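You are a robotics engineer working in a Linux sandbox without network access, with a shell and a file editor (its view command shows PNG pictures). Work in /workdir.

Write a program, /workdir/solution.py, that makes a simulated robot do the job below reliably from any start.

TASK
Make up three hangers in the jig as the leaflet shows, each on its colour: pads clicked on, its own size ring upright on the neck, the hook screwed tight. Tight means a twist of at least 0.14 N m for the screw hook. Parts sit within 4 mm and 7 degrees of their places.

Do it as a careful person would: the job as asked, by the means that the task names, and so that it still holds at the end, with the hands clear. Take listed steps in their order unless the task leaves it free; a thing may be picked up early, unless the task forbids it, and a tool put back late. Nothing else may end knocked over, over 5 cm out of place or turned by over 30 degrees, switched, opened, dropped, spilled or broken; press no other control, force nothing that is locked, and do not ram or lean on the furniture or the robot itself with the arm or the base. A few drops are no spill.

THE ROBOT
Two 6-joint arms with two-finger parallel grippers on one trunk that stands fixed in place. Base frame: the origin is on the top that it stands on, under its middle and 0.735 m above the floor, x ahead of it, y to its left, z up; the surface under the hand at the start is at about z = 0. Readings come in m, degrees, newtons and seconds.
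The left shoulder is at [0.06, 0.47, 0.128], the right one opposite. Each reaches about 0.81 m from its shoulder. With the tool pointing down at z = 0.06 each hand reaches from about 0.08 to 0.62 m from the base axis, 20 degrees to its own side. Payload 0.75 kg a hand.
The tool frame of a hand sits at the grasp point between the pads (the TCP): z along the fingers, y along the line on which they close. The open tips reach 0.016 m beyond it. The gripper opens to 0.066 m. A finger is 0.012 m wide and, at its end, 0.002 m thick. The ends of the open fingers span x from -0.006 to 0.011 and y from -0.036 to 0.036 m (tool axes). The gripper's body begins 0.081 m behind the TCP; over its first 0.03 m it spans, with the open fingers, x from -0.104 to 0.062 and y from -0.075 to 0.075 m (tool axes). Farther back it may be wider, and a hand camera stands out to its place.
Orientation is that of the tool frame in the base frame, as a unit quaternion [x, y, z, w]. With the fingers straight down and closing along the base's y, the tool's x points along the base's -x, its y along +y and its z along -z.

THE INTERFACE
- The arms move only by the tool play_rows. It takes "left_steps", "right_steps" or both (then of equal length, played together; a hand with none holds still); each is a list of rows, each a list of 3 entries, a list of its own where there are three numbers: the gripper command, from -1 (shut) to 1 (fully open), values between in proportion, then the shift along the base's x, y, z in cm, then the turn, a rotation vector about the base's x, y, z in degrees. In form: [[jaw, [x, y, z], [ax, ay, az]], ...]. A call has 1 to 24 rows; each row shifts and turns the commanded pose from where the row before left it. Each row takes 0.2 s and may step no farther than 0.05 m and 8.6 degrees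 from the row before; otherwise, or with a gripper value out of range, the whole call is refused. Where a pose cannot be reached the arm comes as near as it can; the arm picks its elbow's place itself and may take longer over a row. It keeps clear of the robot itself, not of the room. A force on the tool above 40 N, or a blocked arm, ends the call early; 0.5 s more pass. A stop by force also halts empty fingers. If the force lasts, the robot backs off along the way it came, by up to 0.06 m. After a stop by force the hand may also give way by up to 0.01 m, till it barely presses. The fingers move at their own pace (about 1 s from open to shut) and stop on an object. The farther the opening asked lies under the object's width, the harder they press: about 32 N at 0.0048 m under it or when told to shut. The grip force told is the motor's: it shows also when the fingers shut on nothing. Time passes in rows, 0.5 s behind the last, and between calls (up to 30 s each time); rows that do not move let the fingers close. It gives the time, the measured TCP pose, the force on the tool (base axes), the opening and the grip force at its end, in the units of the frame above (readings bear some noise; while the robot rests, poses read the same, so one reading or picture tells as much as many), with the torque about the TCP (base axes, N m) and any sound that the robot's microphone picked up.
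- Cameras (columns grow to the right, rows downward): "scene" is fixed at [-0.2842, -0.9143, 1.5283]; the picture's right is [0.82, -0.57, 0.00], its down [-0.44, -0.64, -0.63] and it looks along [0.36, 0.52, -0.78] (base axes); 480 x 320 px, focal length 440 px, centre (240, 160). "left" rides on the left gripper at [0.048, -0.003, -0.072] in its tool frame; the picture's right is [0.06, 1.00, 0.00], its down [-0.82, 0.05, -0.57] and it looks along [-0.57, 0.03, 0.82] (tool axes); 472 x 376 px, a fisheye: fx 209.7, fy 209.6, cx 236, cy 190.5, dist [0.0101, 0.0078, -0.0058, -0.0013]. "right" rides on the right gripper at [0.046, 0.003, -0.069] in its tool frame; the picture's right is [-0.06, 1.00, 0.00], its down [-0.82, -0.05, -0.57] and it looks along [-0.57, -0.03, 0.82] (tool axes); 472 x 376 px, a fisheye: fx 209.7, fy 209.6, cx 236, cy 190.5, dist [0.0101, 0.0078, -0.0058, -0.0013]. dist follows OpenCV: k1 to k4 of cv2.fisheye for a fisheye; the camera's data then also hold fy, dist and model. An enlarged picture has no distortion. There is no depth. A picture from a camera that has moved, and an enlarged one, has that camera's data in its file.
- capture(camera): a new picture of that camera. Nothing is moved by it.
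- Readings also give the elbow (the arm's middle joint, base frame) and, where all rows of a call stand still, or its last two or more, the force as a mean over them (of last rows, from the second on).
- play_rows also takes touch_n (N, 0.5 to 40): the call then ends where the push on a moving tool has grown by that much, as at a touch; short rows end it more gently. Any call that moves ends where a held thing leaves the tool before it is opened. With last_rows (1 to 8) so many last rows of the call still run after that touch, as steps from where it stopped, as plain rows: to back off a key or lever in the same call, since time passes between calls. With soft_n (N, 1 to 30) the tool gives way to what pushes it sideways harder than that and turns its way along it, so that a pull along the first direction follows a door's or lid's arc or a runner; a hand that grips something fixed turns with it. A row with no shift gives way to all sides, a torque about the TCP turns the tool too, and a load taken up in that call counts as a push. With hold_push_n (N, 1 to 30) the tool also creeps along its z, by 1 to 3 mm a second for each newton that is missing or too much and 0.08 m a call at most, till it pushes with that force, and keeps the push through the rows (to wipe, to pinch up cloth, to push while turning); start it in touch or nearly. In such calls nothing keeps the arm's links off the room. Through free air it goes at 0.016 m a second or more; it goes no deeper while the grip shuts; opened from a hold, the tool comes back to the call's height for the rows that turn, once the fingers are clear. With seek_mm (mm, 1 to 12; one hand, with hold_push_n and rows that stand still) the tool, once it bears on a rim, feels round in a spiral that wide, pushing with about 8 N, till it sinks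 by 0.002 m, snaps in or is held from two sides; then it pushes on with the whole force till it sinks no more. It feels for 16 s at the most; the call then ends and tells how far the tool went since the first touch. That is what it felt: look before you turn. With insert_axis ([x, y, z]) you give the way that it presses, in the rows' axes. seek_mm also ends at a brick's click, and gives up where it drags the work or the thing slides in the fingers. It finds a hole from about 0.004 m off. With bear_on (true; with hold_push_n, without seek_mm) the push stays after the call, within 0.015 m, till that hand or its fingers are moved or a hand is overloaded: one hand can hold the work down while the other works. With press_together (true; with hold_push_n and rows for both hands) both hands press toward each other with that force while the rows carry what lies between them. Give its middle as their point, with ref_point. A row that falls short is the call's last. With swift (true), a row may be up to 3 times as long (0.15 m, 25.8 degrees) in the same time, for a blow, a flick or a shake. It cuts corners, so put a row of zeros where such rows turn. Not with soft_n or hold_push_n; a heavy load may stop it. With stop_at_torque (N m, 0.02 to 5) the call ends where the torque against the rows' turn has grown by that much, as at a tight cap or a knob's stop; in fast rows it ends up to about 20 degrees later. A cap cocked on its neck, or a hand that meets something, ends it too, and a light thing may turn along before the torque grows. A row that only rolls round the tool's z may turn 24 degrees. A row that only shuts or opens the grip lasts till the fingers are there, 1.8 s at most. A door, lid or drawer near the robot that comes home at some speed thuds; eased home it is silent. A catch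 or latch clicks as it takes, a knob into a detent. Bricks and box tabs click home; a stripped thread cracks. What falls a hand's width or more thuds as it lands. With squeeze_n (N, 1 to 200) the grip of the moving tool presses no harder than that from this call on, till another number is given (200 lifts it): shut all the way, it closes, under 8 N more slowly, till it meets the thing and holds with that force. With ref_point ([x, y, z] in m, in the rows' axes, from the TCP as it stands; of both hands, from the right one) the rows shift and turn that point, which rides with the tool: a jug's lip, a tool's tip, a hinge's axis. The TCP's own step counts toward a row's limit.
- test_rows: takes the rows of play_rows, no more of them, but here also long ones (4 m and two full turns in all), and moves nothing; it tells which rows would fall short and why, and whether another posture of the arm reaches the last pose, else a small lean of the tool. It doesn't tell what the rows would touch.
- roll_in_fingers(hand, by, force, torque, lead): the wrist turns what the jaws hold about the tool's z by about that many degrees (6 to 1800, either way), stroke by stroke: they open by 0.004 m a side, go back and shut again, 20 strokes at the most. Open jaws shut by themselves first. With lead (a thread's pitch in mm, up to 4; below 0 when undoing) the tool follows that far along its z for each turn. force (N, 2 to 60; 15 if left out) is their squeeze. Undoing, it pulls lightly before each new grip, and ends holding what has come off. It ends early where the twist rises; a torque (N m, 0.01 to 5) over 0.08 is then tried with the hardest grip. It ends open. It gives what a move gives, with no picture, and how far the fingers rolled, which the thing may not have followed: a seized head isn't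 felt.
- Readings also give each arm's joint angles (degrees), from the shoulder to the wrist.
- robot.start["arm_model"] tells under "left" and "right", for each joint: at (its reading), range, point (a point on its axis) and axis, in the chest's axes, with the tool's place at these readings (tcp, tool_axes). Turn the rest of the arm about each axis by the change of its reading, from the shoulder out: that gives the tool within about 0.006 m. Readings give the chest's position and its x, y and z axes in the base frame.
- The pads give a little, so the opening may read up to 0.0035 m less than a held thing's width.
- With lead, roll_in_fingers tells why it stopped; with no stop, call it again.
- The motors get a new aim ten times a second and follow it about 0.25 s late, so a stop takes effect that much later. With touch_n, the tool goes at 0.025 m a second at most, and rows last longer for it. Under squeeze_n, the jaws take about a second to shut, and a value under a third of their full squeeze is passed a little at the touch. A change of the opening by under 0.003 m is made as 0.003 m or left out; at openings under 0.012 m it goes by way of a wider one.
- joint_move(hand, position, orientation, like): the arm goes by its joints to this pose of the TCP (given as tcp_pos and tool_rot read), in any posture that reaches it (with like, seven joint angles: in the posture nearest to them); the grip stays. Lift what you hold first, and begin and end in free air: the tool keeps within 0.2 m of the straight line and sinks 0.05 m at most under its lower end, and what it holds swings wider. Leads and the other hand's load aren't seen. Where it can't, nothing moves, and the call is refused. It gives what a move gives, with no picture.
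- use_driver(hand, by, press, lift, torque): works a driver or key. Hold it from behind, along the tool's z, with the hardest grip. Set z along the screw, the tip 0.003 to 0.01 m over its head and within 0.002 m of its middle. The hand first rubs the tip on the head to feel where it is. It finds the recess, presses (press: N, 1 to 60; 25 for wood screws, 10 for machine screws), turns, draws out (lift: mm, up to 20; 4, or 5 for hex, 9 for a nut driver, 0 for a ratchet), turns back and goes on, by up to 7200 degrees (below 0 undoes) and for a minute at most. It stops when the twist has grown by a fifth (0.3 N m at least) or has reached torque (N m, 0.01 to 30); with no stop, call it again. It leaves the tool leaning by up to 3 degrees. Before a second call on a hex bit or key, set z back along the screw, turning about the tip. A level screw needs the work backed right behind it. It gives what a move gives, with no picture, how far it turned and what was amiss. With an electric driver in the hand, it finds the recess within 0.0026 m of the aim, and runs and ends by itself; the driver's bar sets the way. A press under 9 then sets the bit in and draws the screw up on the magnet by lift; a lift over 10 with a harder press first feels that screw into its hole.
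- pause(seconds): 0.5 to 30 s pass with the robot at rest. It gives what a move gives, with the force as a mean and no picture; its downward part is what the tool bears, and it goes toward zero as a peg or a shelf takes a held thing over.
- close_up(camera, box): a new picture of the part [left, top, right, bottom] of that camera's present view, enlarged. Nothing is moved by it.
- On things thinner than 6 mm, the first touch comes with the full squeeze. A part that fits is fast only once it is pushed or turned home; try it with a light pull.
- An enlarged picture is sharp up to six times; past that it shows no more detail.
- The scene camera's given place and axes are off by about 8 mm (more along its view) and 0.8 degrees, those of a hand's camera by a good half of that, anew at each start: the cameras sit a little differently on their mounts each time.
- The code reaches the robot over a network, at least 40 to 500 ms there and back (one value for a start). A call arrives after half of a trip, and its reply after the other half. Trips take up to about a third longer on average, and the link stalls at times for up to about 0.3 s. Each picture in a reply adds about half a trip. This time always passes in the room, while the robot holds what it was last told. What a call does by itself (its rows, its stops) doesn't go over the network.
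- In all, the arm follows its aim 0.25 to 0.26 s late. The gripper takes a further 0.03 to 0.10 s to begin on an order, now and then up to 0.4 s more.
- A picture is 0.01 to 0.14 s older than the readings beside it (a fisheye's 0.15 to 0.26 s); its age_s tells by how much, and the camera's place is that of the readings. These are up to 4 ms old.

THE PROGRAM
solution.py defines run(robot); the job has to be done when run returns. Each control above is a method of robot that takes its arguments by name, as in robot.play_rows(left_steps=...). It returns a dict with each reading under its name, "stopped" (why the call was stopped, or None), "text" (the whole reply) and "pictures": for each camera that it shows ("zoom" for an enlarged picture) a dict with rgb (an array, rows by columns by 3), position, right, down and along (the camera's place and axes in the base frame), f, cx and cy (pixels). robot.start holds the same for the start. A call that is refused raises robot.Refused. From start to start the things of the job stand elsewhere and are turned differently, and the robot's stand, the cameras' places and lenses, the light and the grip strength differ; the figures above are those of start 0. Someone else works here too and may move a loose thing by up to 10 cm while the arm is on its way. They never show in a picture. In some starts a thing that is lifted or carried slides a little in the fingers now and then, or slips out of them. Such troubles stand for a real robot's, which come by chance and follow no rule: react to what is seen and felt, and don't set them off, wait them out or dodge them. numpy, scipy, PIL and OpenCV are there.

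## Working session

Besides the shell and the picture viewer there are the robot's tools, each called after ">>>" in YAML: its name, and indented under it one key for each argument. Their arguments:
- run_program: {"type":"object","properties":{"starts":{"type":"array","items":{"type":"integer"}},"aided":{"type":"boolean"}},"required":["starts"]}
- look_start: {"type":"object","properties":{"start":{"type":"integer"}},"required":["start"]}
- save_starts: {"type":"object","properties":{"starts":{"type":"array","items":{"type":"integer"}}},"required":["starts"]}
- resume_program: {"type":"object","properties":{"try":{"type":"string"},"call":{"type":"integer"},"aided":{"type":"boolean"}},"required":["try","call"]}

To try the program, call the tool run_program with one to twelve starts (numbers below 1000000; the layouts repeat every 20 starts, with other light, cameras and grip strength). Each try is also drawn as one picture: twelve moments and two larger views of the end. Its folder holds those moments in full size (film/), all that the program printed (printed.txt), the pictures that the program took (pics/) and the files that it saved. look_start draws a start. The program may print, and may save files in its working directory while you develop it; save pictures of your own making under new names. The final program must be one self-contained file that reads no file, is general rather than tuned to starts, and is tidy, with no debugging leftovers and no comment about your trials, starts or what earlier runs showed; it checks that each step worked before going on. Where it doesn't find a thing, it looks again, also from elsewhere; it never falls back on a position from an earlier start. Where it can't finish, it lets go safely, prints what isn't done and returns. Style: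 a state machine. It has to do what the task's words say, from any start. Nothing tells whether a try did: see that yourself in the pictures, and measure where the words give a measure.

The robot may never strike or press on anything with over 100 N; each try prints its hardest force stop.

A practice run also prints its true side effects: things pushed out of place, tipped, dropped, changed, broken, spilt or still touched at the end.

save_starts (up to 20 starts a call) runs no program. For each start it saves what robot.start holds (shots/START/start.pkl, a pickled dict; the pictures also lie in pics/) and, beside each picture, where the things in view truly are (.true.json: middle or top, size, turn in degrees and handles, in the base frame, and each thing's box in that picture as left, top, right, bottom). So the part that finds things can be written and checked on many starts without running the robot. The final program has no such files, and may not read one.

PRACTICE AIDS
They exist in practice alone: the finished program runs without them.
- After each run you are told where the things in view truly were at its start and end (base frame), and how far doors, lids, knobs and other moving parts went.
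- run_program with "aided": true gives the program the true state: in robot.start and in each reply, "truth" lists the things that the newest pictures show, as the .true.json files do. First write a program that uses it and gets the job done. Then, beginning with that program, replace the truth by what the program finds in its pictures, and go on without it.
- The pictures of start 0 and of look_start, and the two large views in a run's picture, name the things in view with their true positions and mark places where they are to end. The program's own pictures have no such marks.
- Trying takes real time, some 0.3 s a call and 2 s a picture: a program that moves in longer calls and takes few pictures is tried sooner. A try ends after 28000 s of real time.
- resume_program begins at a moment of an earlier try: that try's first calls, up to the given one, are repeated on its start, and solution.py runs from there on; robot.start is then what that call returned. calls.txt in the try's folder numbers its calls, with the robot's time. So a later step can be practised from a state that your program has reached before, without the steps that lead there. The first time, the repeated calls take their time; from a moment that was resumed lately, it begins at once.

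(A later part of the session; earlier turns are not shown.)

```bash
cd /workdir; cat src/f_arm.py
```

```text
from e_kinematics import *  # DEV


# ---------------------------------------------------------------------------------------------
# One arm: moving, gripping and looking
# ---------------------------------------------------------------------------------------------

WIDE = 0.066
JOINT = np.eye(6)
CHANCE = np.random.default_rng(0)


def sag(joints):
    """By how many degrees the joints would hang under their aims if they had no friction."""
    return np.array([0, 2.35 * norm(links(joints)[1][:2]), 0.45, 0, 0.1, 0])


def stiction(joints):
    """How many degrees an aim has to lead before its joint follows."""
    return np.array([0.08, 1.65 * norm(links(joints)[1][:2]), 0.42, 0.12, 0.25, 0.18])


class Trouble(Exception):
    """A step did not go as planned."""


class Link:
    """Passes calls on to the robot, and keeps its newest readings and what it has heard."""

    def __init__(self, robot):
        self.robot = robot
        self.readings = robot.start
        self.sounds = []

    def call(self, control, **arguments):
        try:
            reply = getattr(self.robot, control)(**arguments)
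        except self.robot.Refused as refusal:
            raise Trouble(f"{control} was refused: {refusal}") from None
        if "time" in reply:
            self.readings = reply
            self.sounds += [line for line in reply["text"].splitlines() if line.startswith("heard")]
        return reply

    def heard(self, sound):
        return any(sound in line for line in self.sounds)


class Arm:
    def __init__(self, link, side):
        self.link, self.side = link, side
        self.signs = np.array([-1, 1, 1, -1, 1, -1]) if side == "left" else np.ones(6)
        self.kinematics = Kinematics(pose(SHOULDERS[side]))
        self.lens = View(link.readings["pictures"][side])
        self.mount = inv(self.read_pose()) @ self.lens.frame
        self.aim = self.neutral
        self.opening = WIDE
        self.view = None
        self.target = self.joints
        self.mishaps = np.zeros((0, 6))

    def reading(self, name):
        return self.link.readings[f"{self.side}_{name}"]

    def read_pose(self):
        return pose(self.reading("tcp_pos"), Rotation.from_quat(self.reading("tool_rot")).as_matrix())

    @property
    def joints(self):
        """The joint readings, made finer by the reading of the tool's pose."""
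        joints = np.delete(self.reading("joint angles"), 2) * self.signs
        tool = links(joints)[2]
        weights = np.array([1e4] * 3 + [1e3] * 3)
        slopes = 100 * differences(tool, links(joints + np.eye(6) / 100)[2]) * weights
        miss = differences(tool, pose(-SHOULDERS[self.side]) @ self.read_pose()) * weights
        return joints + np.linalg.solve(slopes @ slopes.T + np.eye(6) * 1100, slopes @ miss)

    @property
    def neutral(self):
        """The aim under which no joint tends to move."""
        joints = self.joints
        return joints - sag(joints)

    @property
    def tool(self):
        return self.kinematics.tool(self.joints)

    @property
    def width(self):
        return self.reading("grip_width")

    def note_mishap(self):
        self.mishaps = np.vstack([self.mishaps, self.target])

    def wariness(self, joints):
        """A cost that grows with the number of mishaps in postures like these."""
        apart = np.abs(joints[..., None, :] - self.mishaps).max(-1)
        return 1.5 * np.exp(-(apart / 25) ** 2).sum(-1) ** 2

    # Moving

    def anchor(self, joints=None):
        """In free air, gives the robot its aim outright, since stops, pushes and long ways shift the aim.

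        Given a posture, the arm goes there by its joints, as it can even with a straight elbow.
        """
        aim = self.neutral if joints is None else joints - sag(joints)
        told = links(aim)[2]
        with contextlib.suppress(Trouble):
            self.link.call("joint_move", hand=self.side, position=(told[:3, 3] + SHOULDERS[self.side]).tolist(),
                           orientation=Rotation.from_matrix(told[:3, :3]).as_quat().tolist(),
                           like=np.insert(aim * self.signs, 2, 0).tolist())
            self.aim = aim

    def play(self, aims, **options):
        """Plays one row for each aim. Tells whether they all ran."""
        jaw = float(np.clip(2 * self.opening / WIDE - 1, -1, 1))
        for first in range(0, len(aims), 24):
            batch = np.array([self.aim, *aims[first:first + 24]])
            told = links(batch)[2]
            rows = [[jaw, (100 * (b - a)[:3, 3]).tolist(), turn_of(b[:3, :3] @ a[:3, :3].T).tolist()]
                    for a, b in zip(told, told[1:])]
            reply = self.link.call("play_rows", **{f"{self.side}_steps": rows}, **options)
            self.aim = batch[-1]
            if reply["stopped"] or "out of reach" in reply["text"]:
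                self.aim = self.neutral
                return False
        return True

    def aims_along(self, path, stride):
        """Aims that draw the joints along a path in spite of their sag and friction."""
        aims, before = [], self.joints
        pull = (self.aim - self.neutral) / stiction(before)
        for joints in path:
            change = joints - before
            pull = pull + (np.sign(change) - pull) * np.clip((np.abs(change) - 0.02) / 0.08, 0, 1)
            last, before = (aims or [self.aim])[-1], joints
            for count in itertools.count(1):
                steps = np.linspace(last, joints - sag(joints) + pull * stiction(joints), count + 1)
                told = links(steps)[2]
                moves = differences(told[:-1], told[1:])
                if (np.linalg.norm(moves[:, :3], axis=1).max() < stride
                        and np.linalg.norm(moves[:, 3:], axis=1).max() < math.radians(8.3)):
                    break
            aims += list(steps[1:])
        return aims

    def follow(self, path, stride=0.04, rest=1, **options):
        """Moves through joint angles. Tells whether it ran to the end."""
        self.target = path[-1]
        aims = self.aims_along(path, stride)
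        return self.play(aims + aims[-1:] * rest, **options)

    def line(self, start, goal, step=0.012):
        distance, degrees = gap(start, goal)
        count = max(1, math.ceil(distance / step), math.ceil(degrees / 6))
        return self.kinematics.joints(np.array([blend(start, goal, k / count) for k in range(1, count + 1)]))

    def slide(self, goal, step=0.012, **options):
        """Moves the tool along a straight line. Tells whether it ran to the end."""
        path = self.line(self.tool, goal, step)
        if leeway(path).min() < min(-4, leeway(self.joints) - 1):
            raise Trouble("the way is out of reach")
        return self.follow(path, **options)

    def drift(self, goal):
        """How far to the side the tool is apt to stray on its way down from a goal that it has just slid to."""
        outward = unit((goal - self.kinematics.shoulder)[:3, 3] * (X + Y))
        return 0.6 * (self.tool - goal)[:3, 3] * (X + Y) + 0.5 * MM * outward

    def shift(self, way, **options):
        """Moves the aim by a vector of the world, leaving the joints to trail as they do."""
        told = links(self.aim)[2]
        way = self.kinematics.shoulder[:3, :3].T @ way
        count = math.ceil(norm(way) / (4 * MM))
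        return self.play([solve(pose(way * k / count) @ told) for k in range(1, count + 1)], **options)

    def rock(self, motion):
        """Turns the aim by a small motion of the world and back, so that the tool goes on pressing as it does."""
        told = links(self.aim)[2]
        goal = told @ inv(self.tool) @ motion @ self.tool
        shares = (*np.linspace(0, 1, 7)[1:], 1, *np.linspace(1, -0.1, 9), -0.1)
        return self.play([solve(blend(told, goal, share)) for share in shares])

    def limbs_clear(self, room, joints, girth):
        """Which postures keep the arm's links off things, and the hand off the arm's own foot."""
        elbow, wrist, hand = links(joints + np.degrees(self.kinematics.values[6:12]))
        tools = self.kinematics.tool(joints)
        crook = hinge(2, joints[..., 0]) @ hinge(1, joints[..., 1]) @ (UPPER_ARM * Z)
        limb = np.stack([crook] + [elbow + share * (wrist - elbow) for share in (0, 0.4, 0.6, 0.8, 1)], -2)
        limb = np.concatenate([put(self.kinematics.shoulder, limb),
                               (tools[..., :3, 3] - 0.16 * tools[..., :3, 2])[..., None, :]], -2)
        clear = (limb[..., 2] - room.level(limb, girth)).min(-1) > girth
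        for back, radius in ((0, 0.148), (0.09, 0.186)):
            x, y, z = np.moveaxis(hand[..., :3, 3] - back * hand[..., :3, 2], -1, 0)
            clear &= (np.hypot(x, y) > radius) | (z > 0.08)
        return clear

    def clear(self, room, joints, opening, margin, under=None, load=None, girth=0.04):
        """Which postures keep the arm, the hand and its load off things."""
        tools = self.kinematics.tool(joints)
        clear = self.limbs_clear(room, joints, girth) & room.admits(tools, opening, margin, under)
        return clear if load is None else clear & (room.headroom(tools, load, margin) > margin)

    def route(self, room, start, goal, load=None):
        """A clear path between two postures, by way of raised or random ones where need be."""
        opening, ends = max(self.opening, self.width), np.array([start, goal])
        tools = self.kinematics.tool(ends)
        astray = ends.mean(0) + CHANCE.uniform(-1, 1, (120, 6)) * (np.ptp(ends, axis=0) / 2 + (15, 30, 30, 15, 25, 0))
        stops = np.vstack([*(self.kinematics.joints(lifted(tools, rise)) for rise in (0.02, 0.05, 0.1, 0.16)),
                           *(ends - JOINT[1] * up for up in (5, 12, 22, 38)),
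                           astray[(leeway(astray) > 8) & self.clear(room, astray, opening, 0.05, 0.1)][:30]])
        stops = np.vstack([ends, stops[leeway(stops) > min(leeway(ends).min(), 0)]])

        def passable(a, b, margin, girth):
            path = np.linspace(stops[a], stops[b], 2 + int(np.abs(stops[b] - stops[a]).max() / 1.5))
            way = np.min(np.linalg.norm(self.kinematics.tool(path)[:, None, :3, 3] - tools[:, :3, 3], axis=2)
                         + np.abs(path[:, None] - ends).max(2) * MM, axis=1)
            midway, throughout = path[way > max(2.5 * margin, 0.008)], path[way > 0.008]
            return (self.clear(room, midway, opening, margin, None, load, girth).all()
                    and self.clear(room, throughout, opening, min(margin, 0.003), None, load, 0.65 * girth).all())

        for margin, girth in ((0.035, 0.04), (0.02, 0.04), (0.008, 0.04), (0.003, 0.03), (0, 0.02)):
            lengths, passed = np.linalg.norm(stops[:, None] - stops, axis=2) + 15, set()
            while True:
                onward, nodes = dijkstra(lengths, indices=1, return_predecessors=True)[1], [0]
                if onward[0] < 0:
                    break
                while nodes[-1] != 1:
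                    nodes.append(onward[nodes[-1]])
                for a, b in set(zip(nodes, nodes[1:])) - passed:
                    if not passable(a, b, margin, girth):
                        lengths[a, b] = lengths[b, a] = np.inf
                        break
                    passed.add((a, b))
                else:
                    return stops[nodes[1:]]
        return None

    def travel(self, room, goal, load=None):
        self.anchor()
        self.target = goal
        path = self.route(room, self.joints, goal, load)
        if path is None:
            raise Trouble("there is no clear way")
        if not self.follow(path, rest=2):
            raise Trouble(f"the arm did not get there: {self.link.readings['stopped'] or 'out of reach'}")
        self.anchor()

    def grip(self, opening, **options):
        self.opening = opening
        self.play([self.aim] * 2, **options)
        return self.width

    def pinch(self):
        """Shuts the fingers on a thing, and keeps them centred at full squeeze."""
        self.grip(max(self.grip(0) - 5.2 * MM, 0))

    def twist(self, degrees, torque, advance):
        """Rolls the tool clockwise by up to so many degrees, and moves it on along its axis as it does.

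        Tells whether it met that torque.
        """
        def bearing():
            return -np.dot(self.reading("wrist_torque"), self.read_pose()[:3, 2])

        end, slowly = self.joints[5] + degrees, False
        for _ in range(40):
            left = (JOINT_HIGH[5] + 4 if slowly else end) - self.joints[5]
            if left < 4 or bearing() >= torque:
                break
            if slowly:
                self.play([self.aim + JOINT[5] * 4])
            else:
                goal = self.kinematics.joints(backed(self.tool, -advance * left / 180))
                goal[5] = self.joints[5] + left
                # The torque is watched about the first row's axis, so that row has to be a roll.
                self.follow([self.joints + (goal - self.joints) / 8, goal], rest=0, stop_at_torque=0.15)
                slowly = "torque" in (self.link.readings["stopped"] or "")
        met = bearing() >= torque
        if slowly:
            self.play([self.aim - JOINT[5] * 6])
        return met

    def withdraw(self, room):
        """Draws the hand back and up, if it is among things. An arm that is hemmed in rises and swings free."""
        opening = max(self.opening, self.width)
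        for _ in range(3):
            path = self.line(self.tool, lifted(backed(self.tool, 0.015), 0.015))
            if room.admits(self.tool, opening, 0.02):
                break
            if leeway(path).min() < -4 or not self.limbs_clear(room, path[-1], 0.03):
                path = self.line(self.tool, lifted(self.tool, 0.015))
            if leeway(path).min() > -4:
                self.follow(path)
        if not self.clear(room, self.joints, opening, 0, girth=0.025):
            postures = self.joints - JOINT[1] * 15 + np.outer(sorted(range(-30, 31, 3), key=abs), JOINT[0])
            self.follow(postures[[0, np.argmax(self.clear(room, postures, opening, 0.01))]])

    # Looking

    def look(self, points=None, least=60):
        """A picture, enlarged round the points if there are any."""
        if points is None:
            picture = self.link.call("capture", camera=self.side)["pictures"][self.side]
        else:
            lens = self.lens
            lens.frame = self.tool @ self.mount
            pixels = lens.pixels(points)
            half = min(max(np.ptp(pixels, axis=0).max() / 2 + 8, least / 2), 140)
            middle = np.clip((pixels.min(0) + pixels.max(0)) / 2, half, [lens.width - half, lens.height - half])
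            box = [int(value) for value in (*(middle - half), *(middle + half))]
            picture = self.link.call("close_up", camera=self.side, box=box)["pictures"]["zoom"]
        view = View(picture)
        view.joints = self.joints
        view.fingers = fingers_at(self.width)
        self.pose_view(view)
        self.view = view if points is None else self.view
        return view

    def viewpoint(self, room, spot, distance, slant=0, side=None):
        """The cost and the posture of a clear view of a spot, at a slant from above and from that side."""
        ways = np.array([(tilt, yaw, roll) for tilt in range(max(slant - 24, 0), slant + 25, 12)
                         for yaw in range(0, 360, 30 if tilt else 360) for roll in range(0, 360, 20)])
        cameras = np.tile(pose(spot), (len(ways), 1, 1))
        cameras[:, :3, :3] = hinge(2, ways[:, 1]) @ hinge(1, ways[:, 0]) @ hinge(2, ways[:, 2]) @ DOWNWARD
        joints = self.kinematics.joints(cameras @ pose(-Z * distance) @ spin(X * -22) @ inv(self.mount))
        costs = np.abs(ways[:, 0] - slant) / 10 + np.abs(joints - self.joints).max(1) / 150
        costs += 3 / (1 + leeway(joints).clip(0) / 2) + (0 if side is None else np.abs(wrap(ways[:, 1] - side)) / 30)
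        costs += self.wariness(joints)
        costs[(leeway(joints) < 2) | ~self.clear(room, joints, WIDE, 0.02)] = np.inf
        return costs.min(), joints[np.argmin(costs)]

    def pose_view(self, view):
        """Sets a view where the newest knowledge of the arm has it."""
        view.tool = self.kinematics.tool(view.joints)
        view.frame = view.tool @ self.mount
        view.screens = [(shape, inv(self.mount) @ place, 1.5 * MM) for shape, place in view.fingers]

    def find_mount(self):
        """Fits the fingers in the hand's own pictures, which tells how the camera sits on the hand."""
        views = []
        for opening in (0.02, 0.043, WIDE):
            self.grip(opening)
            whole = self.link.call("capture", camera=self.side)["pictures"][self.side]
            middle = self.link.call("close_up", camera=self.side, box=[126, 100, 346, 320])["pictures"]["zoom"]
            for picture in (whole, middle):
                views.append(View(picture))
                views[-1].frame, views[-1].fingers = self.mount, fingers_at(self.width)
        pivot = pose(self.mount[:3, 3])
        options = dict(parts=lambda view: [(shape, inv(pivot) @ place) for shape, place in view.fingers],
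                       spread=np.array([0.004] * 3 + [0.4] * 3), only=lambda points: points[:, 2] > -0.0285, pitch=4)
        rough = Fit(views[::2], pivot=pivot, reaches=(28, 16, 8, 4), **options)
        fit = Fit(views, pivot=rough.pivot, reaches=(6, 4, 3), **options)
        if fit.share > 0.6:
            self.mount = pivot @ inv(fit.pivot) @ self.mount
        return fit.share > 0.6

    def take_bearings(self, view, others=(), guesses=(np.eye(4),), least=0.6):
        """Fits the bench in a view, and learns from that where the tool is."""
        spread = np.minimum(self.kinematics.spread(view.joints), [0.008] * 3 + [3] * 3)
        blur = 3 * (spread[:3].max() / 0.25 + math.radians(spread[3:].max())) * view.focal[0]
        reaches = [reach for reach in (25, 12) if reach < 2 * blur] + [5, 3]
        best = None
        for guess in guesses:
            tool = view.tool @ guess
            view.frame = tool @ self.mount
            fit = Fit([view], [(BENCH, inv(tool))], tool, 3 * spread, reaches, others)
            if best is None or fit.share > best[0].share:
                best = fit, tidy(inv(fit.motion) @ tool)
            if fit.share > 0.75:
                break
        fit, tool = best
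        found = fit.share > least and fit.count > 60 and gap(tool, view.tool)[0] < 4.5 * norm(spread[:3])
        if found:
            self.kinematics.learn(view.joints, tool, fit.doubt)
        self.pose_view(view)
        return found

    def overview(self, others):
        """A whole picture, set right by the bench in it even if the bench has shifted."""
        view, known = self.look(), self.kinematics
        if not self.take_bearings(view, others):
            self.kinematics = known.loosened()
            if not self.take_bearings(view, others, least=0.72):
                self.kinematics = known
                self.pose_view(view)
        return view
```

```bash
cd /workdir; cat src/d_parts.py src/h_kinds.py src/c_models.py
```

```text
from c_models import *  # DEV


# ---------------------------------------------------------------------------------------------
# The parts. Each has z up as it sits in the finished hanger, and x along the hanger.
# ---------------------------------------------------------------------------------------------

NECK_TOP, COLLAR_TOP, PEG_AT, PEG_TOP, ARM_TOP = 88.2, 72.3, 114.0, 33.0, 26.0
CHANNEL_TOP, PAD_TOP, PAD_END = 9.0, 21.0, 22.76
RING_RADIUS, RING_TOP = 13.5, 14.6
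STUB, LOOP_AT, LOOP_RADIUS, WIRE = 12.0, 50.0, 21.0, 2.1


def make_hanger(colour):
    hanger = Shape(1.5)
    sections = [(13, 44.2, 72, 5.87), (22, 42.5, 70.2, 5.87), (31, 38, 65.5, 5.87), (42, 29.8, 57, 5.87),
                (55, 18.2, 44.6, 5.87), (66, 9.1, 35.6, 5.87), (74, 4.3, 30.3, 5.87), (82, 1.4, 27.1, 5.87),
                (90, 0, ARM_TOP, 5.87), (136, 0, ARM_TOP, 5.87), (140, 2.8, 21.7, 4.74)]
    bevel = 0.84
    half = np.array([[(x, side * y, z) for side in (1, -1) for y, z in (
        (wide - bevel, low), (wide, low + bevel), (wide, high - bevel), (wide - bevel, high))[::side]]
        for x, low, high, wide in sections])
    loops = np.concatenate([half[::-1] * [-1, 1, 1], half])
    hanger.loft(loops, colour, 60, solid=False)
    for pair in zip(loops, loops[1:]):
        hanger.lump(pair)
    hanger.lathe([(11.04, 68.2), (11.04, COLLAR_TOP)], ANY, spacing=0.7)
    hanger.lathe([(7.46, COLLAR_TOP - 1), (7.46, NECK_TOP)], ANY, spacing=0.7)
    hanger.mark(circle(3.38, NECK_TOP, 16), DARK, 0.7)
    for end in (-1, 1):
        hanger.lathe([(3, ARM_TOP - 1), (3, PEG_TOP - 1.5), (2, PEG_TOP)], ANY, (end * PEG_AT, 0, 0), 16, spacing=0.7)
    return hanger


def pad_plan():
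    way = circle(1, 0, 40) @ turn(Z * 4.5)
    return way * (np.abs(way) ** 3.5).sum(1, keepdims=True) ** (-1 / 3.5) * (22.9, 17, 0)


def make_pad():
    pad = Shape(2.5)
    plan = pad_plan()
    profile = (0.97, 0), (1, 11.1), (0.8, 17.9), (0.5, 19.9), (0.1, PAD_TOP)
    loops = np.array([plan * scale + Z * z for scale, z in profile])
    pad.loft(loops, PALE, 70, solid=False)
    pad.samples = pad.samples[(np.abs(pad.samples[:, 1]) > 6.7 * MM) | (pad.samples[:, 2] > CHANNEL_TOP * MM)]
    for side in (-1, 1):
        channel = (-6.5, 0), (-6.5, CHANNEL_TOP), (6.5, CHANNEL_TOP), (6.5, 0)
        mouth = np.array([(side * PAD_END, y, z) for y, z in channel])
        pad.edges(mouth[:-1], mouth[1:], np.tile(side * X, (3, 1)), np.array([Y, -Z, -Y]), PALE, 1, 0.8)
        lip = np.array([(-PAD_END, side * 6.5, 0), (PAD_END, side * 6.5, 0)])
        pad.edges(lip[:1], lip[1:], -Z[None], -side * Y[None], PALE, 1, 1.5)
        foot = np.vstack([plan[side * plan[:, 1] > 6.5], lip])
        pad.lump([foot * 0.97, foot + Z * 11])
    hole = circle(3.3, CHANNEL_TOP - 0.3, 16)
    ahead = np.roll(hole, -1, 0)
    pad.edges(hole, ahead, np.tile(-Z, (16, 1)), unit((hole + ahead) * (X + Y)), DARK, 2, 0.6)
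    loops[0, :, 2] = CHANNEL_TOP
    pad.lump(loops)
    return pad


def make_ring(colour):
    ring = Shape(1)
    profile = [(8.1, 0), (RING_RADIUS, 0), (RING_RADIUS, RING_TOP), (8.1, RING_TOP)]
    ring.lathe(profile + profile[:1], colour, solid=False)
    ring.samples[np.hypot(*ring.samples[:, :2].T) < 10 * MM, 12] = ANY
    loops = np.array([circle(radius, z, 16) for radius, z in profile])
    for k in range(16):
        ring.lump(loops[:, [k - 1, k]])
    return ring


def wire_path():
    """The middle line of the hook, from the flange to the open end."""
    steps = np.radians(np.linspace(-39, 206, 13))
    loop = LOOP_RADIUS * np.column_stack([np.cos(steps), 0 * steps, np.sin(steps)]) + Z * LOOP_AT
    return np.vstack([Z * 4, Z * 22, loop])


def make_hook():
    hook = Shape(1.3)
    path = wire_path()
    legs = unit(np.diff(path, axis=0))
    along = unit(np.vstack([legs[:1], legs[1:] + legs[:-1], legs[-1:]]))
    across = np.cross(Y, along) / np.append(1, (along[1:] * legs).sum(1))[:, None]
    rim = circle(WIRE, 0, 12)
    loops = path[:, None] + rim[:, :1] * across[:, None] + rim[:, 1:2] * Y
    hook.loft(loops, METAL, 179, solid=False)
    for pair in zip(loops, loops[1:]):
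        hook.lump(pair)
    hook.lathe([(10, 0), (10, 3), (3, 5)], METAL, spacing=0.7)
    hook.lathe([(2, -STUB), (3, 1.5 - STUB), (3, 0.5)], METAL, sides=16, crease=179, spacing=0.7)
    return hook


HANGERS = {colour: make_hanger(colour) for colour in PATCHES}
RINGS = {colour: make_ring(colour) for colour in PATCHES}
PAD, HOOK = make_pad(), make_hook()
from g_setup import *  # DEV


# ---------------------------------------------------------------------------------------------
# Kinds of parts: how they can lie, and how they can be held
# ---------------------------------------------------------------------------------------------

TIP = np.array([3.5, 0, 16]) * MM
TIPPINGS = [np.array([turn((a * step, b * step, 0)) for a in range(-2, 3) for b in range(-2, 3)])
            for step in (3, 3, 3, 3, 3, 3, 1, 0.5)]


def pinches(point, closing, leans, width, cost=0.0, depth=0.0, along=-Z):
    """Grips that close along a line through a point, the fingers leaning about that line.

    The fingertips go past the point by depth. Each grip is (tool pose, width, cost).
    """
    grips = []
    for side, lean in itertools.product((1, -1), leans):
        fingers = turn(closing * lean) @ along
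        rotation = np.column_stack([np.cross(side * closing, fingers), side * closing, fingers])
        grips.append((pose(np.multiply(point, MM) - rotation @ (TIP - Z * depth * MM), rotation), width * MM, cost))
    return grips


class Kind:
    """What parts of one sort have in common.

    rests lists how such a part can lie on a level top, as rotation vectors; the first two are steady.
    twins are the turns about its own z that leave it as good as it was; alike tells what they make of each grip.
    least_share is how much of its outline a picture has to show where it is thought to be.
    slack is by how many degrees it may seem askew on its seat; the tilt of a ring shows poorly.
    """

    def __init__(self, name, shapes, count, least_share, weight_at, rests, twins, grips):
        self.name, self.shapes, self.count, self.least_share = name, shapes, count, least_share
        self.slack = 15 if name == "ring" else 6.5
        self.middle = Z * weight_at * MM
        self.twins = np.array([spin(Z * yaw) for yaw in twins])
        self.grips, self.widths, self.costs = map(np.array, zip(*grips))
        flat = self.grips.reshape(-1, 16)
        self.alike = np.array([cKDTree(flat).query((twin @ self.grips).reshape(-1, 16))[1] for twin in self.twins])
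        shape = next(iter(shapes.values()))
        self.hull = Lump(np.vstack([lump.points for lump in shape.lumps])).points
        points = np.vstack([self.hull, shape.samples[:, :3]])
        self.points = points[np.unique(np.floor(points / (3 * MM)), axis=0, return_index=True)[1]]
        self.rests = [self.laid(turn(vector), np.zeros(3)) for vector in rests]

    def laid(self, rotation, spot):
        """The pose, so turned, that has its middle over a spot and its lowest point at that height."""
        return pose(spot - rotation @ self.middle * (X + Y) - Z * (self.hull @ rotation[2]).min(), rotation)

    def settled(self, place, room):
        """The pose into which the part tips from this one, on what stands below."""
        centre, rotation = put(place, self.middle), place[:3, :3]
        for tilts in TIPPINGS:
            spokes = (self.points - self.middle) @ np.swapaxes(tilts @ rotation, 1, 2)
            heights = (room.level(spokes + centre) - spokes[..., 2]).max(1)
            best = np.argmin(heights - 10 * MM * tilts[:, 2, 2])
            rotation = tilts[best] @ rotation
        return pose((*centre[:2], heights[best]), rotation) @ pose(-self.middle)


HANGER_KIND = Kind(
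    "hanger", HANGERS, 3, 0.55, 33, [(0, 0, 0), (84, 0, 0)], (0, 180),
    [*pinches((27, 0, 51), Y, range(-20, 41, 10), 11.7), *pinches((-27, 0, 51), Y, range(-40, 21, 10), 11.7),
     *pinches((60, 0, 27), Y, range(-40, 41, 10), 11.7, 5), *pinches((-60, 0, 27), Y, range(-40, 41, 10), 11.7, 5),
     *pinches((0, 0, 81), X, (*range(-75, -29, 15), *range(30, 76, 15)), 14.9, 4, depth=3)])
PAD_KIND = Kind(
    "pad", {ANY: PAD}, 6, 0.56, 10, [(0, 0, 0), (180, 0, 0), (90, 0, 0), (0, 90, 0)], (0, 180),
    [*pinches((0, 0, 4.5), Y, range(-50, 51, 10), 33.6), *pinches((0, 0, 8), Y, range(-50, 51, 10), 33.6, 1),
     *pinches((0, 0, 7), Y, (*range(-180, -59, 15), *range(60, 180, 15)), 33.6, 2, depth=2),
     *pinches((0, 0, 10), X, range(-180, 180, 15), 45, 3, depth=3),
     *(grip for skew in (-12, 12) for grip in pinches((0, 0, 7), turn(X * skew) @ Y, range(-180, 180, 15), 34, 6, 1,
                                                      turn(X * skew) @ -Z))])
RING_KIND = Kind(
    "ring", RINGS, 3, 0.55, RING_TOP / 2, [(0, 0, 0), (90, 0, 0)], range(0, 360, 15),
    [grip for yaw in range(0, 180, 15) for grip in
     pinches((0, 0, RING_TOP / 2), turn(Z * yaw) @ Y, range(-180, 180, 15), 27, depth=2.5)])
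HOOK_KIND = Kind(
    "hook", {ANY: HOOK}, 3, 0.39, 24, [(99, 0, 0), (-99, 0, 0)], (0, 180),
    [*(grip for yaw, (depth, cost) in itertools.product(range(-30, 31, 10), ((5, 0), (3, 2))) for grip in pinches(
        (0, 0, 1.5), turn(Z * yaw) @ X, (*range(-135, -44, 10), *range(45, 136, 10)), 20, cost + abs(yaw) / 20, depth)),
     *pinches((0, 0, 15), X, (*range(-115, -44, 10), *range(45, 116, 10)), 2 * WIRE, 4, depth=3),
     *(grip for radial in hinge(1, -np.arange(-10, 191, 20)) @ X for grip in pinches(
         LOOP_RADIUS * radial + LOOP_AT * Z, radial, (*range(-130, -49, 10), *range(50, 131, 10)), 2 * WIRE, 5,
         depth=1.2, along=-np.cross(radial, Y)))])
KINDS = (HANGER_KIND, PAD_KIND, RING_KIND, HOOK_KIND)


class Part:
    def __init__(self, kind, colour, place):
        self.kind, self.colour, self.place = kind, colour, place
        self.shape = kind.shapes[colour]
        self.seen_from = lifted(place, 0.3)[:3, 3]
        self.top_known = kind is not RING_KIND
        self.chances_to_shift = 0 if kind is HANGER_KIND else 2

    @property
    def centre(self):
        return put(self.place, self.kind.middle)
from b_vision import *  # DEV


# ---------------------------------------------------------------------------------------------
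# The bench, what stands round it, and the robot's fingers (sizes in mm)
# ---------------------------------------------------------------------------------------------

BOARD = np.array([165.1, 420.5])
BOARD_TOP = 11.0
SOCKETS = [(115.4, -351.3), (115.4, -283.3), (115.4, -215.2)]
SOCKET_TOP = 24.7
RACK = [215.3, 277.6, 339.9]
PLATE_TOP = 31.0
PITCH = 80.0
PATCHES = {YELLOW: -1, RED: 0, BLUE: 1}


def make_bench():
    """The jig on its board, with the hook sockets and the hanger rack; the jig's middle is the origin."""
    bench = Shape(4)
    bench.box((-109.5, -154.5, BOARD_TOP), (109.5, 154.5, PLATE_TOP), WOOD)
    rail = [(0, PLATE_TOP), (8.4, PLATE_TOP), (8.4, 43), (2.5, 43), (0, 39.1)]
    stop = [(0, PLATE_TOP), (11, PLATE_TOP), (11, 43), (2.5, 43), (0, 39.1)]
    for colour, k in PATCHES.items():
        x = k * PITCH
        bench.mark([(x + dx, y, PLATE_TOP) for dx, y in ((-20, -45), (20, -45), (20, 45), (-20, 45))], colour, 2)
        bench.lathe([(9.3, BOARD_TOP), (9.3, SOCKET_TOP)], WOOD, (*SOCKETS[k + 1], 0), 24)
        for end in (-1, 1):
            bench.loft([[(x + dx, end * (140.9 + dy), z) for dy, z in stop] for dx in (-14.85, 14.85)],
                       ANY, 30, spacing=2)
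            for side in (-1, 1):
                bench.loft([[(x + side * (6.45 + dx), end * y, z) for dx, z in rail] for y in (105, 140.9)],
                           ANY, 30, spacing=2)
                y = RACK[k + 1]
                bench.box((end * 105.5, y + side * 6.6, BOARD_TOP), (end * 135, y + side * 12.5, 22), WOOD)
    a, b = BOARD - 5
    bench.mark([(-a, -b, BOARD_TOP), (-a, b, BOARD_TOP), (a, b, BOARD_TOP), (a, -b, BOARD_TOP)], WOOD)
    bench.lump([(x * BOARD[0], y * BOARD[1], z) for x in (-1, 1) for y in (-1, 1) for z in (0, BOARD_TOP - 0.3)])
    return bench


def make_surroundings():
    """The leaflet on its stand, the tub and the two walls, all a little larger than they are."""
    things = Shape(9)
    things.lump([(x, y, z) for y in (-290, 270) for x, z in ((188, 0), (335, 290), (420, 290), (420, 0))])
    for low, high in (((-170, -760, 0), (240, -545, 85)), ((-500, 640, 0), (500, 760, 900)),
                      ((400, -760, 0), (500, 760, 900))):
        things.lump(list(itertools.product(*zip(low, high))))
    return things


def make_stand():
    """The robot's own fixed parts, in its base frame."""
    stand = Shape(9)
    for x, y, radius, top in ((0, 0, 62, 900), (60, 470, 115, 50), (60, -470, 115, 50), (60, 470, 85, 200),
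                              (60, -470, 85, 200)):
        stand.lump([circle(radius, z, 12) + (x, y, 0) for z in (0, top)])
    return stand


def make_finger(side):
    finger = Shape(0.7)
    tip = [(-1.5, -0.07, 16), (8.53, -0.07, 16), (8.53, 1.52, 16), (-1.5, 1.52, 16)]
    root = [(-18.1, 4.59, -30), (17.39, 4.59, -30), (17.39, 22.59, -30), (-18.1, 17.6, -30)]
    finger.loft(np.array([tip, root]) * [1, side, 1], DARK, crease=179)
    finger.lump(np.array(root + [(x, y, -58) for x in (-29, 23) for y in (7, 28)]) * [1, side, 1])
    finger.lump([(x, side * y, z) for x, z in ((-29, -50), (20, -42), (29, -45), (33, -56), (22, -81),
                                              (-24, -81)) for y in (6, 30)])
    return finger


BENCH, SURROUNDINGS, STAND = make_bench(), make_surroundings(), make_stand()
FINGERS = {side: make_finger(side) for side in (-1, 1)}


def fingers_at(opening):
    return [(FINGERS[side], pose((0, side * opening / 2, 0))) for side in (-1, 1)]
```

```bash
cd /workdir; cat src/j_plan.py; cat dev/harness.py; cat dev/catch.sh dev/stub.sh dev/from.sh
```

```text
from i_find import *  # DEV


# ---------------------------------------------------------------------------------------------
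# Choosing an arm and a grip, and a place to set a part down where one grip will not do
# ---------------------------------------------------------------------------------------------

APPROACH = 0.035
REGRIP = 4.0
REST_SPOTS = np.array([(-222, 0), (-222, -90), (-222, 90), (-60, -230), (40, -250), (-90, -330), (0, 240), (10, -350),
                       (-222, -200), (0, 330), (-225, 200), (-235, -300)]) * MM
ASLANT = spin(X * 30)
PROPS = [*(((-BOARD[0] - 10.6, y, 0), 90) for y in range(-330, 271, 30)),
         *(((end * 95.3, y, BOARD_TOP), end * 90) for end in (-1, 1) for y in RACK)]


def strain(arm, room, tools, width):
    """How ill each tool pose suits the arm for taking or leaving a thing that wide; inf where it cannot."""
    flat = tools.reshape(-1, 4, 4)
    costs = np.full(len(flat), np.inf)
    chosen = np.flatnonzero(flat[:, 2, 2] < -0.1)
    ways = np.stack([flat[chosen], backed(flat[chosen], APPROACH), lifted(flat[chosen], APPROACH)])
    joints = arm.kinematics.joints(ways)
    slack = leeway(joints).min(0)
    for first in range(0, len(chosen), 2000):
        batch = first + np.flatnonzero(slack[first:first + 2000] > 1)
        for way, margin, under in ((0, 1 * MM, 0), (1, 3 * MM, 2 * MM), (2, 3 * MM, 2 * MM)):
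            batch = batch[arm.clear(room, joints[way, batch], width + 7 * MM, margin, under)]
        roomy = arm.clear(room, joints[0, batch], width + 14 * MM, 4 * MM, 0)
        lean = np.degrees(np.arccos(-flat[chosen[batch], 2, 2].clip(-1, 1)))
        stretch = (62 - joints[:, batch, 2].min(0)).clip(0)
        costs[chosen[batch]] = ((lean / 35) ** 2 + 2 * ~roomy + 4 / (1 + slack[batch] / 2) + (stretch / 8) ** 2
                                + arm.wariness(joints[0, batch]))
    return costs.reshape(tools.shape[:-2])


def grip_costs(arms, room, kind, places):
    """The strain for each place of a part, each arm and each grip."""
    costs = np.empty((len(places), len(arms), len(kind.grips)))
    for (n, arm), width in itertools.product(enumerate(arms), np.unique(kind.widths)):
        chosen = kind.widths == width
        costs[:, n, chosen] = strain(arm, room, places[:, None] @ kind.grips[chosen], width)
    return costs


def aslant(places):
    return np.isclose(places[..., 2, 2], ASLANT[2, 2])


def propped_places(room, ground):
    """Poses of a pad on its side, in which the board's edge or the rack keeps it from rolling onto its dome."""
    places = [PAD_KIND.laid(turn(Z * yaw) @ turn(X * 90), np.multiply(spot, MM)) for spot, yaw in PROPS]
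    return [place for place, points in ((place, put(place, PAD_KIND.points)) for place in places)
            if (room.level(points, 0.012) == ground.level(points, 0.012)).all()]


def rest_places(room, ground, kind, spots=5):
    """Poses in which a part can be left on free and level spots. A pad may be left to tip onto its feet."""
    places = []
    for spot in REST_SPOTS:
        level = float(ground.level(spot))
        free = []
        for rest in kind.rests[:2] + [ASLANT] * (kind is PAD_KIND):
            span = 360 // len(kind.twins) if abs(rest[2, 2]) > 0.99 else 360
            for yaw in range(0, span, 30):
                place = kind.laid(turn(Z * yaw) @ rest[:3, :3], np.append(spot, level))
                points = put(place, kind.points)
                if room.level(points, 0.02).max() < level + MM and ground.level(points).min() > level - MM:
                    free.append(place)
        places += [free] * bool(free)
    return np.reshape(sum(places[:spots], propped_places(room, ground) if kind is PAD_KIND else []), (-1, 4, 4))


def ease(arms, room, part):
    """The least strain with which a part can be taken."""
    return (grip_costs(arms, room, part.kind, part.place[None]) + part.kind.costs).min()


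class Move:
    """One part taken with one grip, to be left at a goal: its seat if final, else a place to rest.

    frees is the part, if any, that is to be moved aside while this one is in the air.
    """

    def __init__(self, cost, part, arm, grip, goal, final):
        self.cost, self.part, self.arm, self.goal, self.final = cost, part, arm, goal, final
        self.grip, self.width = part.kind.grips[grip], part.kind.widths[grip]
        self.origin, self.unloadings, self.frees = part.place, 0, None


def plan_move(arms, scene, parts, goals=np.zeros((0, 4, 4))):
    """The best next move to bring one of the parts to one of the goals.

    Without goals, the part is only to be got out of the way. None if there is no move.
    A grip on bare wire will do to move a part aside, but is too unsteady for fitting it.
    """
    kind, room = parts[0].kind, scene.room(*parts)
    takes = np.array([grip_costs(arms, scene.room(part), kind, part.place[None])[0] for part in parts]) + kind.costs

    def with_twins(costs):
        return np.min([costs[..., alike] for alike in kind.alike], 0)

    def best(places, leaves, final):
        if not len(places):
            return Move(np.inf, parts[0], None, 0, None, final)
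        totals = takes[:, None] + leaves
        part, place, arm, grip = np.unravel_index(np.argmin(totals), totals.shape)
        return Move(totals.min(), parts[part], arms[arm], grip, places[place], final)

    leaves = with_twins(grip_costs(arms, room, kind, goals)) + np.where(kind.widths < 5 * MM, np.inf, 0)
    move = best(goals, leaves, True)
    if move.cost > takes.min() + REGRIP + 2 + leaves.min(initial=np.inf) or not np.isfinite(move.cost):
        rests = rest_places(scene.room(), scene.ground, kind)
        retakes = grip_costs(arms, room, kind, rests)
        stops = values = with_twins(retakes) + REGRIP * aslant(rests)[:, None, None]
        onward = leaves.min(0, initial=np.inf)
        for _ in range(3 * bool(len(goals))):
            values = stops + (retakes + kind.costs + onward).min((1, 2), keepdims=True) + REGRIP
            onward = np.minimum(onward, values.min(0, initial=np.inf))
        move = min(move, best(rests, values, False), key=lambda option: option.cost)
    return move if np.isfinite(move.cost) else None


def plan_lift(arms, scene, hanger, riders, part):
    """A move that takes a hanger out of the jig, so that the other hand can get at a part beside it."""
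    costs = grip_costs(arms, scene.room(hanger), HANGER_KIND, hanger.place[None])[0] + HANGER_KIND.costs
    costs += [[ease([helper], scene.room(part, hanger, *riders), part)] for helper in arms[::-1]]
    arm, grip = np.unravel_index(np.argmin(costs), costs.shape)
    move = Move(costs.min(), hanger, arms[arm], grip, hanger.place, True)
    move.frees = part
    return move


def crown(arm, room, hook):
    """The cost and the tool pose for turning a hook: the slot between the fingers over the top of its loop."""
    top = put(hook.place, Z * (LOOP_AT + LOOP_RADIUS) * MM)
    outward = unit((top - arm.kinematics.shoulder[:3, 3]) * (X + Y))
    for lean in range(0, 41, 2):
        along = turn(np.cross(outward, Z) * lean) @ -Z
        closing = unit(np.cross(along, hook.place[:3, 0]))
        tools = np.array([pose(top - along * 8 * MM, np.column_stack([np.cross(y, along), y, along]))
                          for y in (closing, -closing)])
        joints = arm.kinematics.joints(tools)
        first = np.argmin(np.where(joints[:, 5] < JOINT_LOW[5], np.inf, joints[:, 5]))
        stroke = np.linspace(joints[first], joints[first] * (1 - JOINT[5]) + JOINT[5] * JOINT_HIGH[5], 12)
        raised = arm.kinematics.joints(lifted(tools[first], APPROACH))
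        if joints[first, 2] > 62 and leeway(raised) > -1 and arm.clear(room, stroke, 0.025, 2 * MM).all():
            return lean, tools[first]
    return np.inf, None
"""Runs the job with a trace, overlays and checkpoints."""
import sys,pickle,os,time,functools,copyreg; sys.path[:0]=['/workdir/dev']
import shutil,glob
if os.path.basename(os.getcwd())[:3].isdigit() and not os.path.exists('src'): shutil.copytree('/workdir/src','src',ignore=shutil.ignore_patterns('__pycache__'))
sys.path.insert(0,'/workdir/src')
import k_job,i_find,f_arm,j_plan,h_kinds
from k_job import *
from lib import Log
from vis import draw
np.set_printoptions(suppress=True,linewidth=200,precision=1)
SHAPES=[BENCH,SURROUNDINGS,STAND,*FINGERS.values(),*HANGERS.values(),*RINGS.values(),PAD,HOOK,*KINDS]
class P(pickle.Pickler):
    def persistent_id(s,o):
        if isinstance(o,(Shape,Kind)):
            for n,x in enumerate(SHAPES):
                if x is o: return n
        if isinstance(o,Log): return -1
class U(pickle.Unpickler):
    def persistent_load(s,n): return SHAPES[n] if n>=0 else None
Room.__getstate__=lambda s:dict(heights=s.heights.astype(np.float32),widened={})
import gzip
def dump(job,name):
    with gzip.open(name,'wb',1) as f: P(f).dump(job)
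def undump(name): return U(gzip.open(name)).load()
TR=[None]; JOB=[None]; N=[0]
def tr(*a):
    if TR[0]: print(*a,file=TR[0],flush=True)
def fmt(T): return '%s %s'%(np.round(T[:3,3]*1e3,1),np.round(turn_of(T)).astype(int))
def snap(view,items,name,text):
    N[0]+=1; os.makedirs('v',exist_ok=True)
    cv2.imwrite(f'v/{N[0]:03d}_{name}.jpg',draw(view,items,1,200/np.percentile(view.rgb,98),pitch=7,text=text)); return N[0]
_match=Scene.match
def match(s,view,part,places,*a,**k):
    if TR[0]: os.makedirs('m',exist_ok=True); dump((view,part,list(places),a,[p for p in s.parts if p is not part],sys._getframe(1).f_code.co_name),f'm/{N[0]+1:03d}.gz')
    f=_match(s,view,part,places,*a,**k)
    n=snap(view,[(part.shape,f.place)],part.kind.name,'%.2f'%f.score)
    d=gap(places[3 if len(places)==7 else 0],f.place)
    tr('    v%d %s %s %.2f/%d at %s tilt %.0f moved %.1f/%.0f'%(n,part.kind.name,'ok' if f.good else 'NO',f.score,f.count,np.round(put(f.place,part.kind.middle)*1e3,1),angle(f.place[:3,2],Z),d[0]*1e3,d[1])); return f
Scene.match=match
_ls=i_find.lettering_sense
def ls(view,ring):
    r=_ls(view,ring); tr('      letters',r); return r
i_find.lettering_sense=ls
LAST=[None]
_ph=Job.place_hanger
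def ph(s,holder,place):
    b=sys._getframe(1).f_locals.get('best')
    if b: LAST[0]=b
    return _ph(s,holder,place)
Job.place_hanger=ph
_sl=Arm.slide
def sl(s,goal,*a,**k):
    before=s.tool; r=_sl(s,goal,*a,**k); fr=sys._getframe(1)
    if TR[0]: print(s.link.robot.n,s.side,fr.f_code.co_name,fr.f_lineno-fr.f_code.co_firstlineno,*np.round(np.concatenate([goal[:3,3]-before[:3,3],s.tool[:3,3]-goal[:3,3],goal[:3,3]-s.kinematics.shoulder[:3,3]])*1e3,2),*np.round(s.joints-s.kinematics.joints(goal),3),*np.round(s.kinematics.joints(goal),2),*np.round(s.kinematics.joints(goal)-s.kinematics.joints(before),2),file=open('slides.txt','a'))
    return r
Arm.slide=sl
_fh=Job.follow_hanger
def fh(s,holder,views,*a):
    if TR[0]: os.makedirs('m',exist_ok=True); dump((views,holder.part,holder.place,[p for p in s.scene.parts if p is not holder.part]),f'm/f{N[0]+1:03d}.gz')
    r=_fh(s,holder,views,*a); n=snap(views[-1],[(holder.part.shape,holder.part.place)],'follow','')
    tr('    v%d follow %.2f'%(n,r),np.round(holder.part.place[:3,3]*1e3,1),'lean %.1f'%angle(holder.part.place[:3,2],Z)); return r
Job.follow_hanger=fh
_tb=Arm.take_bearings
def tb(s,view,*a,**k):
    before=s.tool; r=_tb(s,view,*a,**k)
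    if JOB[0] and JOB[0].scene and (not r or gap(before,s.tool)[0]>.0006): tr('    bearings',r,'%.1f'%(gap(before,s.tool)[0]*1e3))
    return r
Arm.take_bearings=tb
_call=Link.call
def call(s,control,**kw):
    r=_call(s,control,**kw)
    if 'time' in r:
        ex=[x[:120] for x in r['text'].splitlines() if x.startswith(('heard','stopped')) or 'out of reach' in x]
        if ex: tr('    !',s.robot.n,*ex)
    return r
Link.call=call
_fg=Job.height_over_seat
def fg(s):
    import linecache; fr=sys._getframe(1)
    if fr.f_code.co_name=='has_sunk_to':
        tr('    peck',np.round((put(s.arm.tool,s.held[:3,3])-s.seat.place[:3,3])*1e3,1),s.arm.reading('ft_force'),s.arm.width)
    return _fg(s)
Job.height_over_seat=fg
_tw=Arm.twist
def tw(s,*a):
    q=s.joints[5]; r=_tw(s,*a); tr('    twist %.0f>%.0f'%(q,s.joints[5]),r,s.width); return r
Arm.twist=tw
_sh=Arm.shift
def sh(s,*a,**k):
    r=_sh(s,*a,**k); tr('    shift',np.round(put(s.tool,TIP)*1e3,1),s.reading('ft_force')); return r
Arm.shift=sh
_sw=Arm.rock
def sw(s,m):
    r=_sw(s,m); tr('    rock %.0f'%norm(turn_of(m)),s.side,s.reading('ft_force'),s.width); return r
Arm.rock=sw
STATES='calibrate survey make_room read_ring choose approach grasp carry put_down insert check press screw review hold_aside resume straighten recover unload inspect finish'.split()
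STOP=[lambda job,name:False]
def wrapped(name):
    f=getattr(Job,name)
    @functools.wraps(f)
    def g(s):
        rb=s.link.robot
        if name not in('calibrate','grasp','carry','approach'): dump(s,f'ck/{rb.n:04d}_{name}.gz')
        if STOP[0](s,name): tr('STOP',rb.n); return None
        tr('%d t%.0f %s'%(rb.n,s.link.readings['time'],name)); t=time.process_time()
        if name=='sight_hook': y0=wrap(s.seat.yaw(s.seat.part.place),180)
        try: r=f(s)
        except Trouble as e: tr('  TROUBLE',e); raise
        if name=='sight_hook': tr('  YAW',s.seat.name,'felt %.1f seen %.1f'%(y0,wrap(s.seat.yaw(s.seat.part.place),180)),'hanger %.1f'%heading(s.seat.place[:3,0]))
        if name in('choose','make_room') and r.__name__ in('approach','read_ring'):
            m=s.move; tr('  >',s.seat.name if name=='choose' else 'aside '+m.part.kind.name,m.arm.side,'cost %.1f'%m.cost,'final' if m.final else 'rest %s'%fmt(m.goal),'from',np.round(m.part.centre*1e3),'lean %.0f'%angle((m.part.place@m.grip)[:3,2],-Z),'cpu %.0f'%(time.process_time()-t))
        return r
    setattr(Job,name,g)
for n in STATES: wrapped(n)
def modern(job):
    for a in job.arms: a.__dict__.setdefault('mishaps',np.zeros((0,6))); a.__dict__.setdefault('target',a.joints)
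    if job.scene:
        b=Room([(BENCH,np.eye(4))]); job.scene.supports=b,b.trimmed()
        for p in job.scene.parts: p.__dict__.setdefault('seen_from',p.centre+Z*.3)
def go(robot,ck=None,state=None,stop=None):
    os.makedirs('ck',exist_ok=True); TR[0]=open('trace.txt','w')
    if stop: STOP[0]=stop
    rb=Log(robot)
    if ck:
        run,n=ck; f=sorted(glob.glob(f'/workdir/runs/{run}/ck/{n:04d}_{state or "*"}.gz'),key=os.path.getmtime)[0]
        job=undump(f); job.link.robot=rb; rb.n=n; state=os.path.basename(f)[5:-3]
        for k,v in dict(holders=[x for x in job.seats if x.holder is x],paused=None,inspected=False).items(): job.__dict__.setdefault(k,v)
        for x in job.seats: x.__dict__.setdefault('doubted',False); x.__dict__.setdefault('restarts',0)
        modern(job)
        if job.move: job.move.__dict__.setdefault('frees',None)
    else: job=Job(rb); state='calibrate'
    JOB[0]=job; sys.stdout=TR[0]; job.run(getattr(job,state)); dump(job,'ck/end.gz')
    tr('END t%.0f'%job.link.readings['time'],'calls',rb.n,'cpu %.0f'%time.process_time(),'troubles',job.troubles)
def spy(robot,test,until=1e9):
    """After each play_rows, traces the truth of the things that pass a test."""
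    inner=Link.call
    def call(s,control,**kw):
        r=inner(s,control,**kw)
        if control=='play_rows' and s.robot.n<=until:
            t=robot.capture(camera='scene').get('truth',[]); t=t['things'] if isinstance(t,dict) else t
            a=JOB[0].arm
            tr('      spy',s.robot.n,np.round(a.tool[:3,3]*1e3,1),'q6 %.0f'%a.joints[5],a.reading('ft_force'),a.reading('wrist_torque'),'w%.1f'%(a.width*1e3),' | '.join('%s %s y%s t%s'%(x['name'],np.round(np.array(x['centre'])*1e3,1),x.get('yaw'),x.get('tilt')) for x in t if test(x)))
        return r
    Link.call=call
#!/bin/bash
# catch.sh RUN_START CALL X : stub that inserts and screws one hook from an insert checkpoint
cat > /workdir/solution.py <<F
import sys; sys.path.insert(0,'/workdir/dev')
from harness import *
def run(robot):
    spy(robot,lambda x:x['name'].endswith((' hook',' hanger')) and abs(x['centre'][0]-$3)<0.02 and x['centre'][2]>0.06 and abs(x['centre'][1])<.2,$2+${4:-30})
    go(robot,ck=('$1',$2),state='insert',stop=lambda job,name:name not in ('insert','check','screw'))
F
#!/bin/bash
cat > /workdir/solution.py <<'E'
import sys; sys.path.insert(0,'/workdir/dev')
from harness import *
def run(robot): go(robot,stop=lambda job,name:job.troubles>=10 or job.link.robot.n>2400)
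E
#!/bin/bash
# from.sh RUN_START CALL STATE : stub that goes on from a checkpoint to the end
cat > /workdir/solution.py <<F
import sys; sys.path.insert(0,'/workdir/dev')
from harness import *
def run(robot): go(robot,ck=('$1',$2),state='$3',stop=lambda job,name:job.troubles>=10 or job.link.robot.n>2400)
F
```

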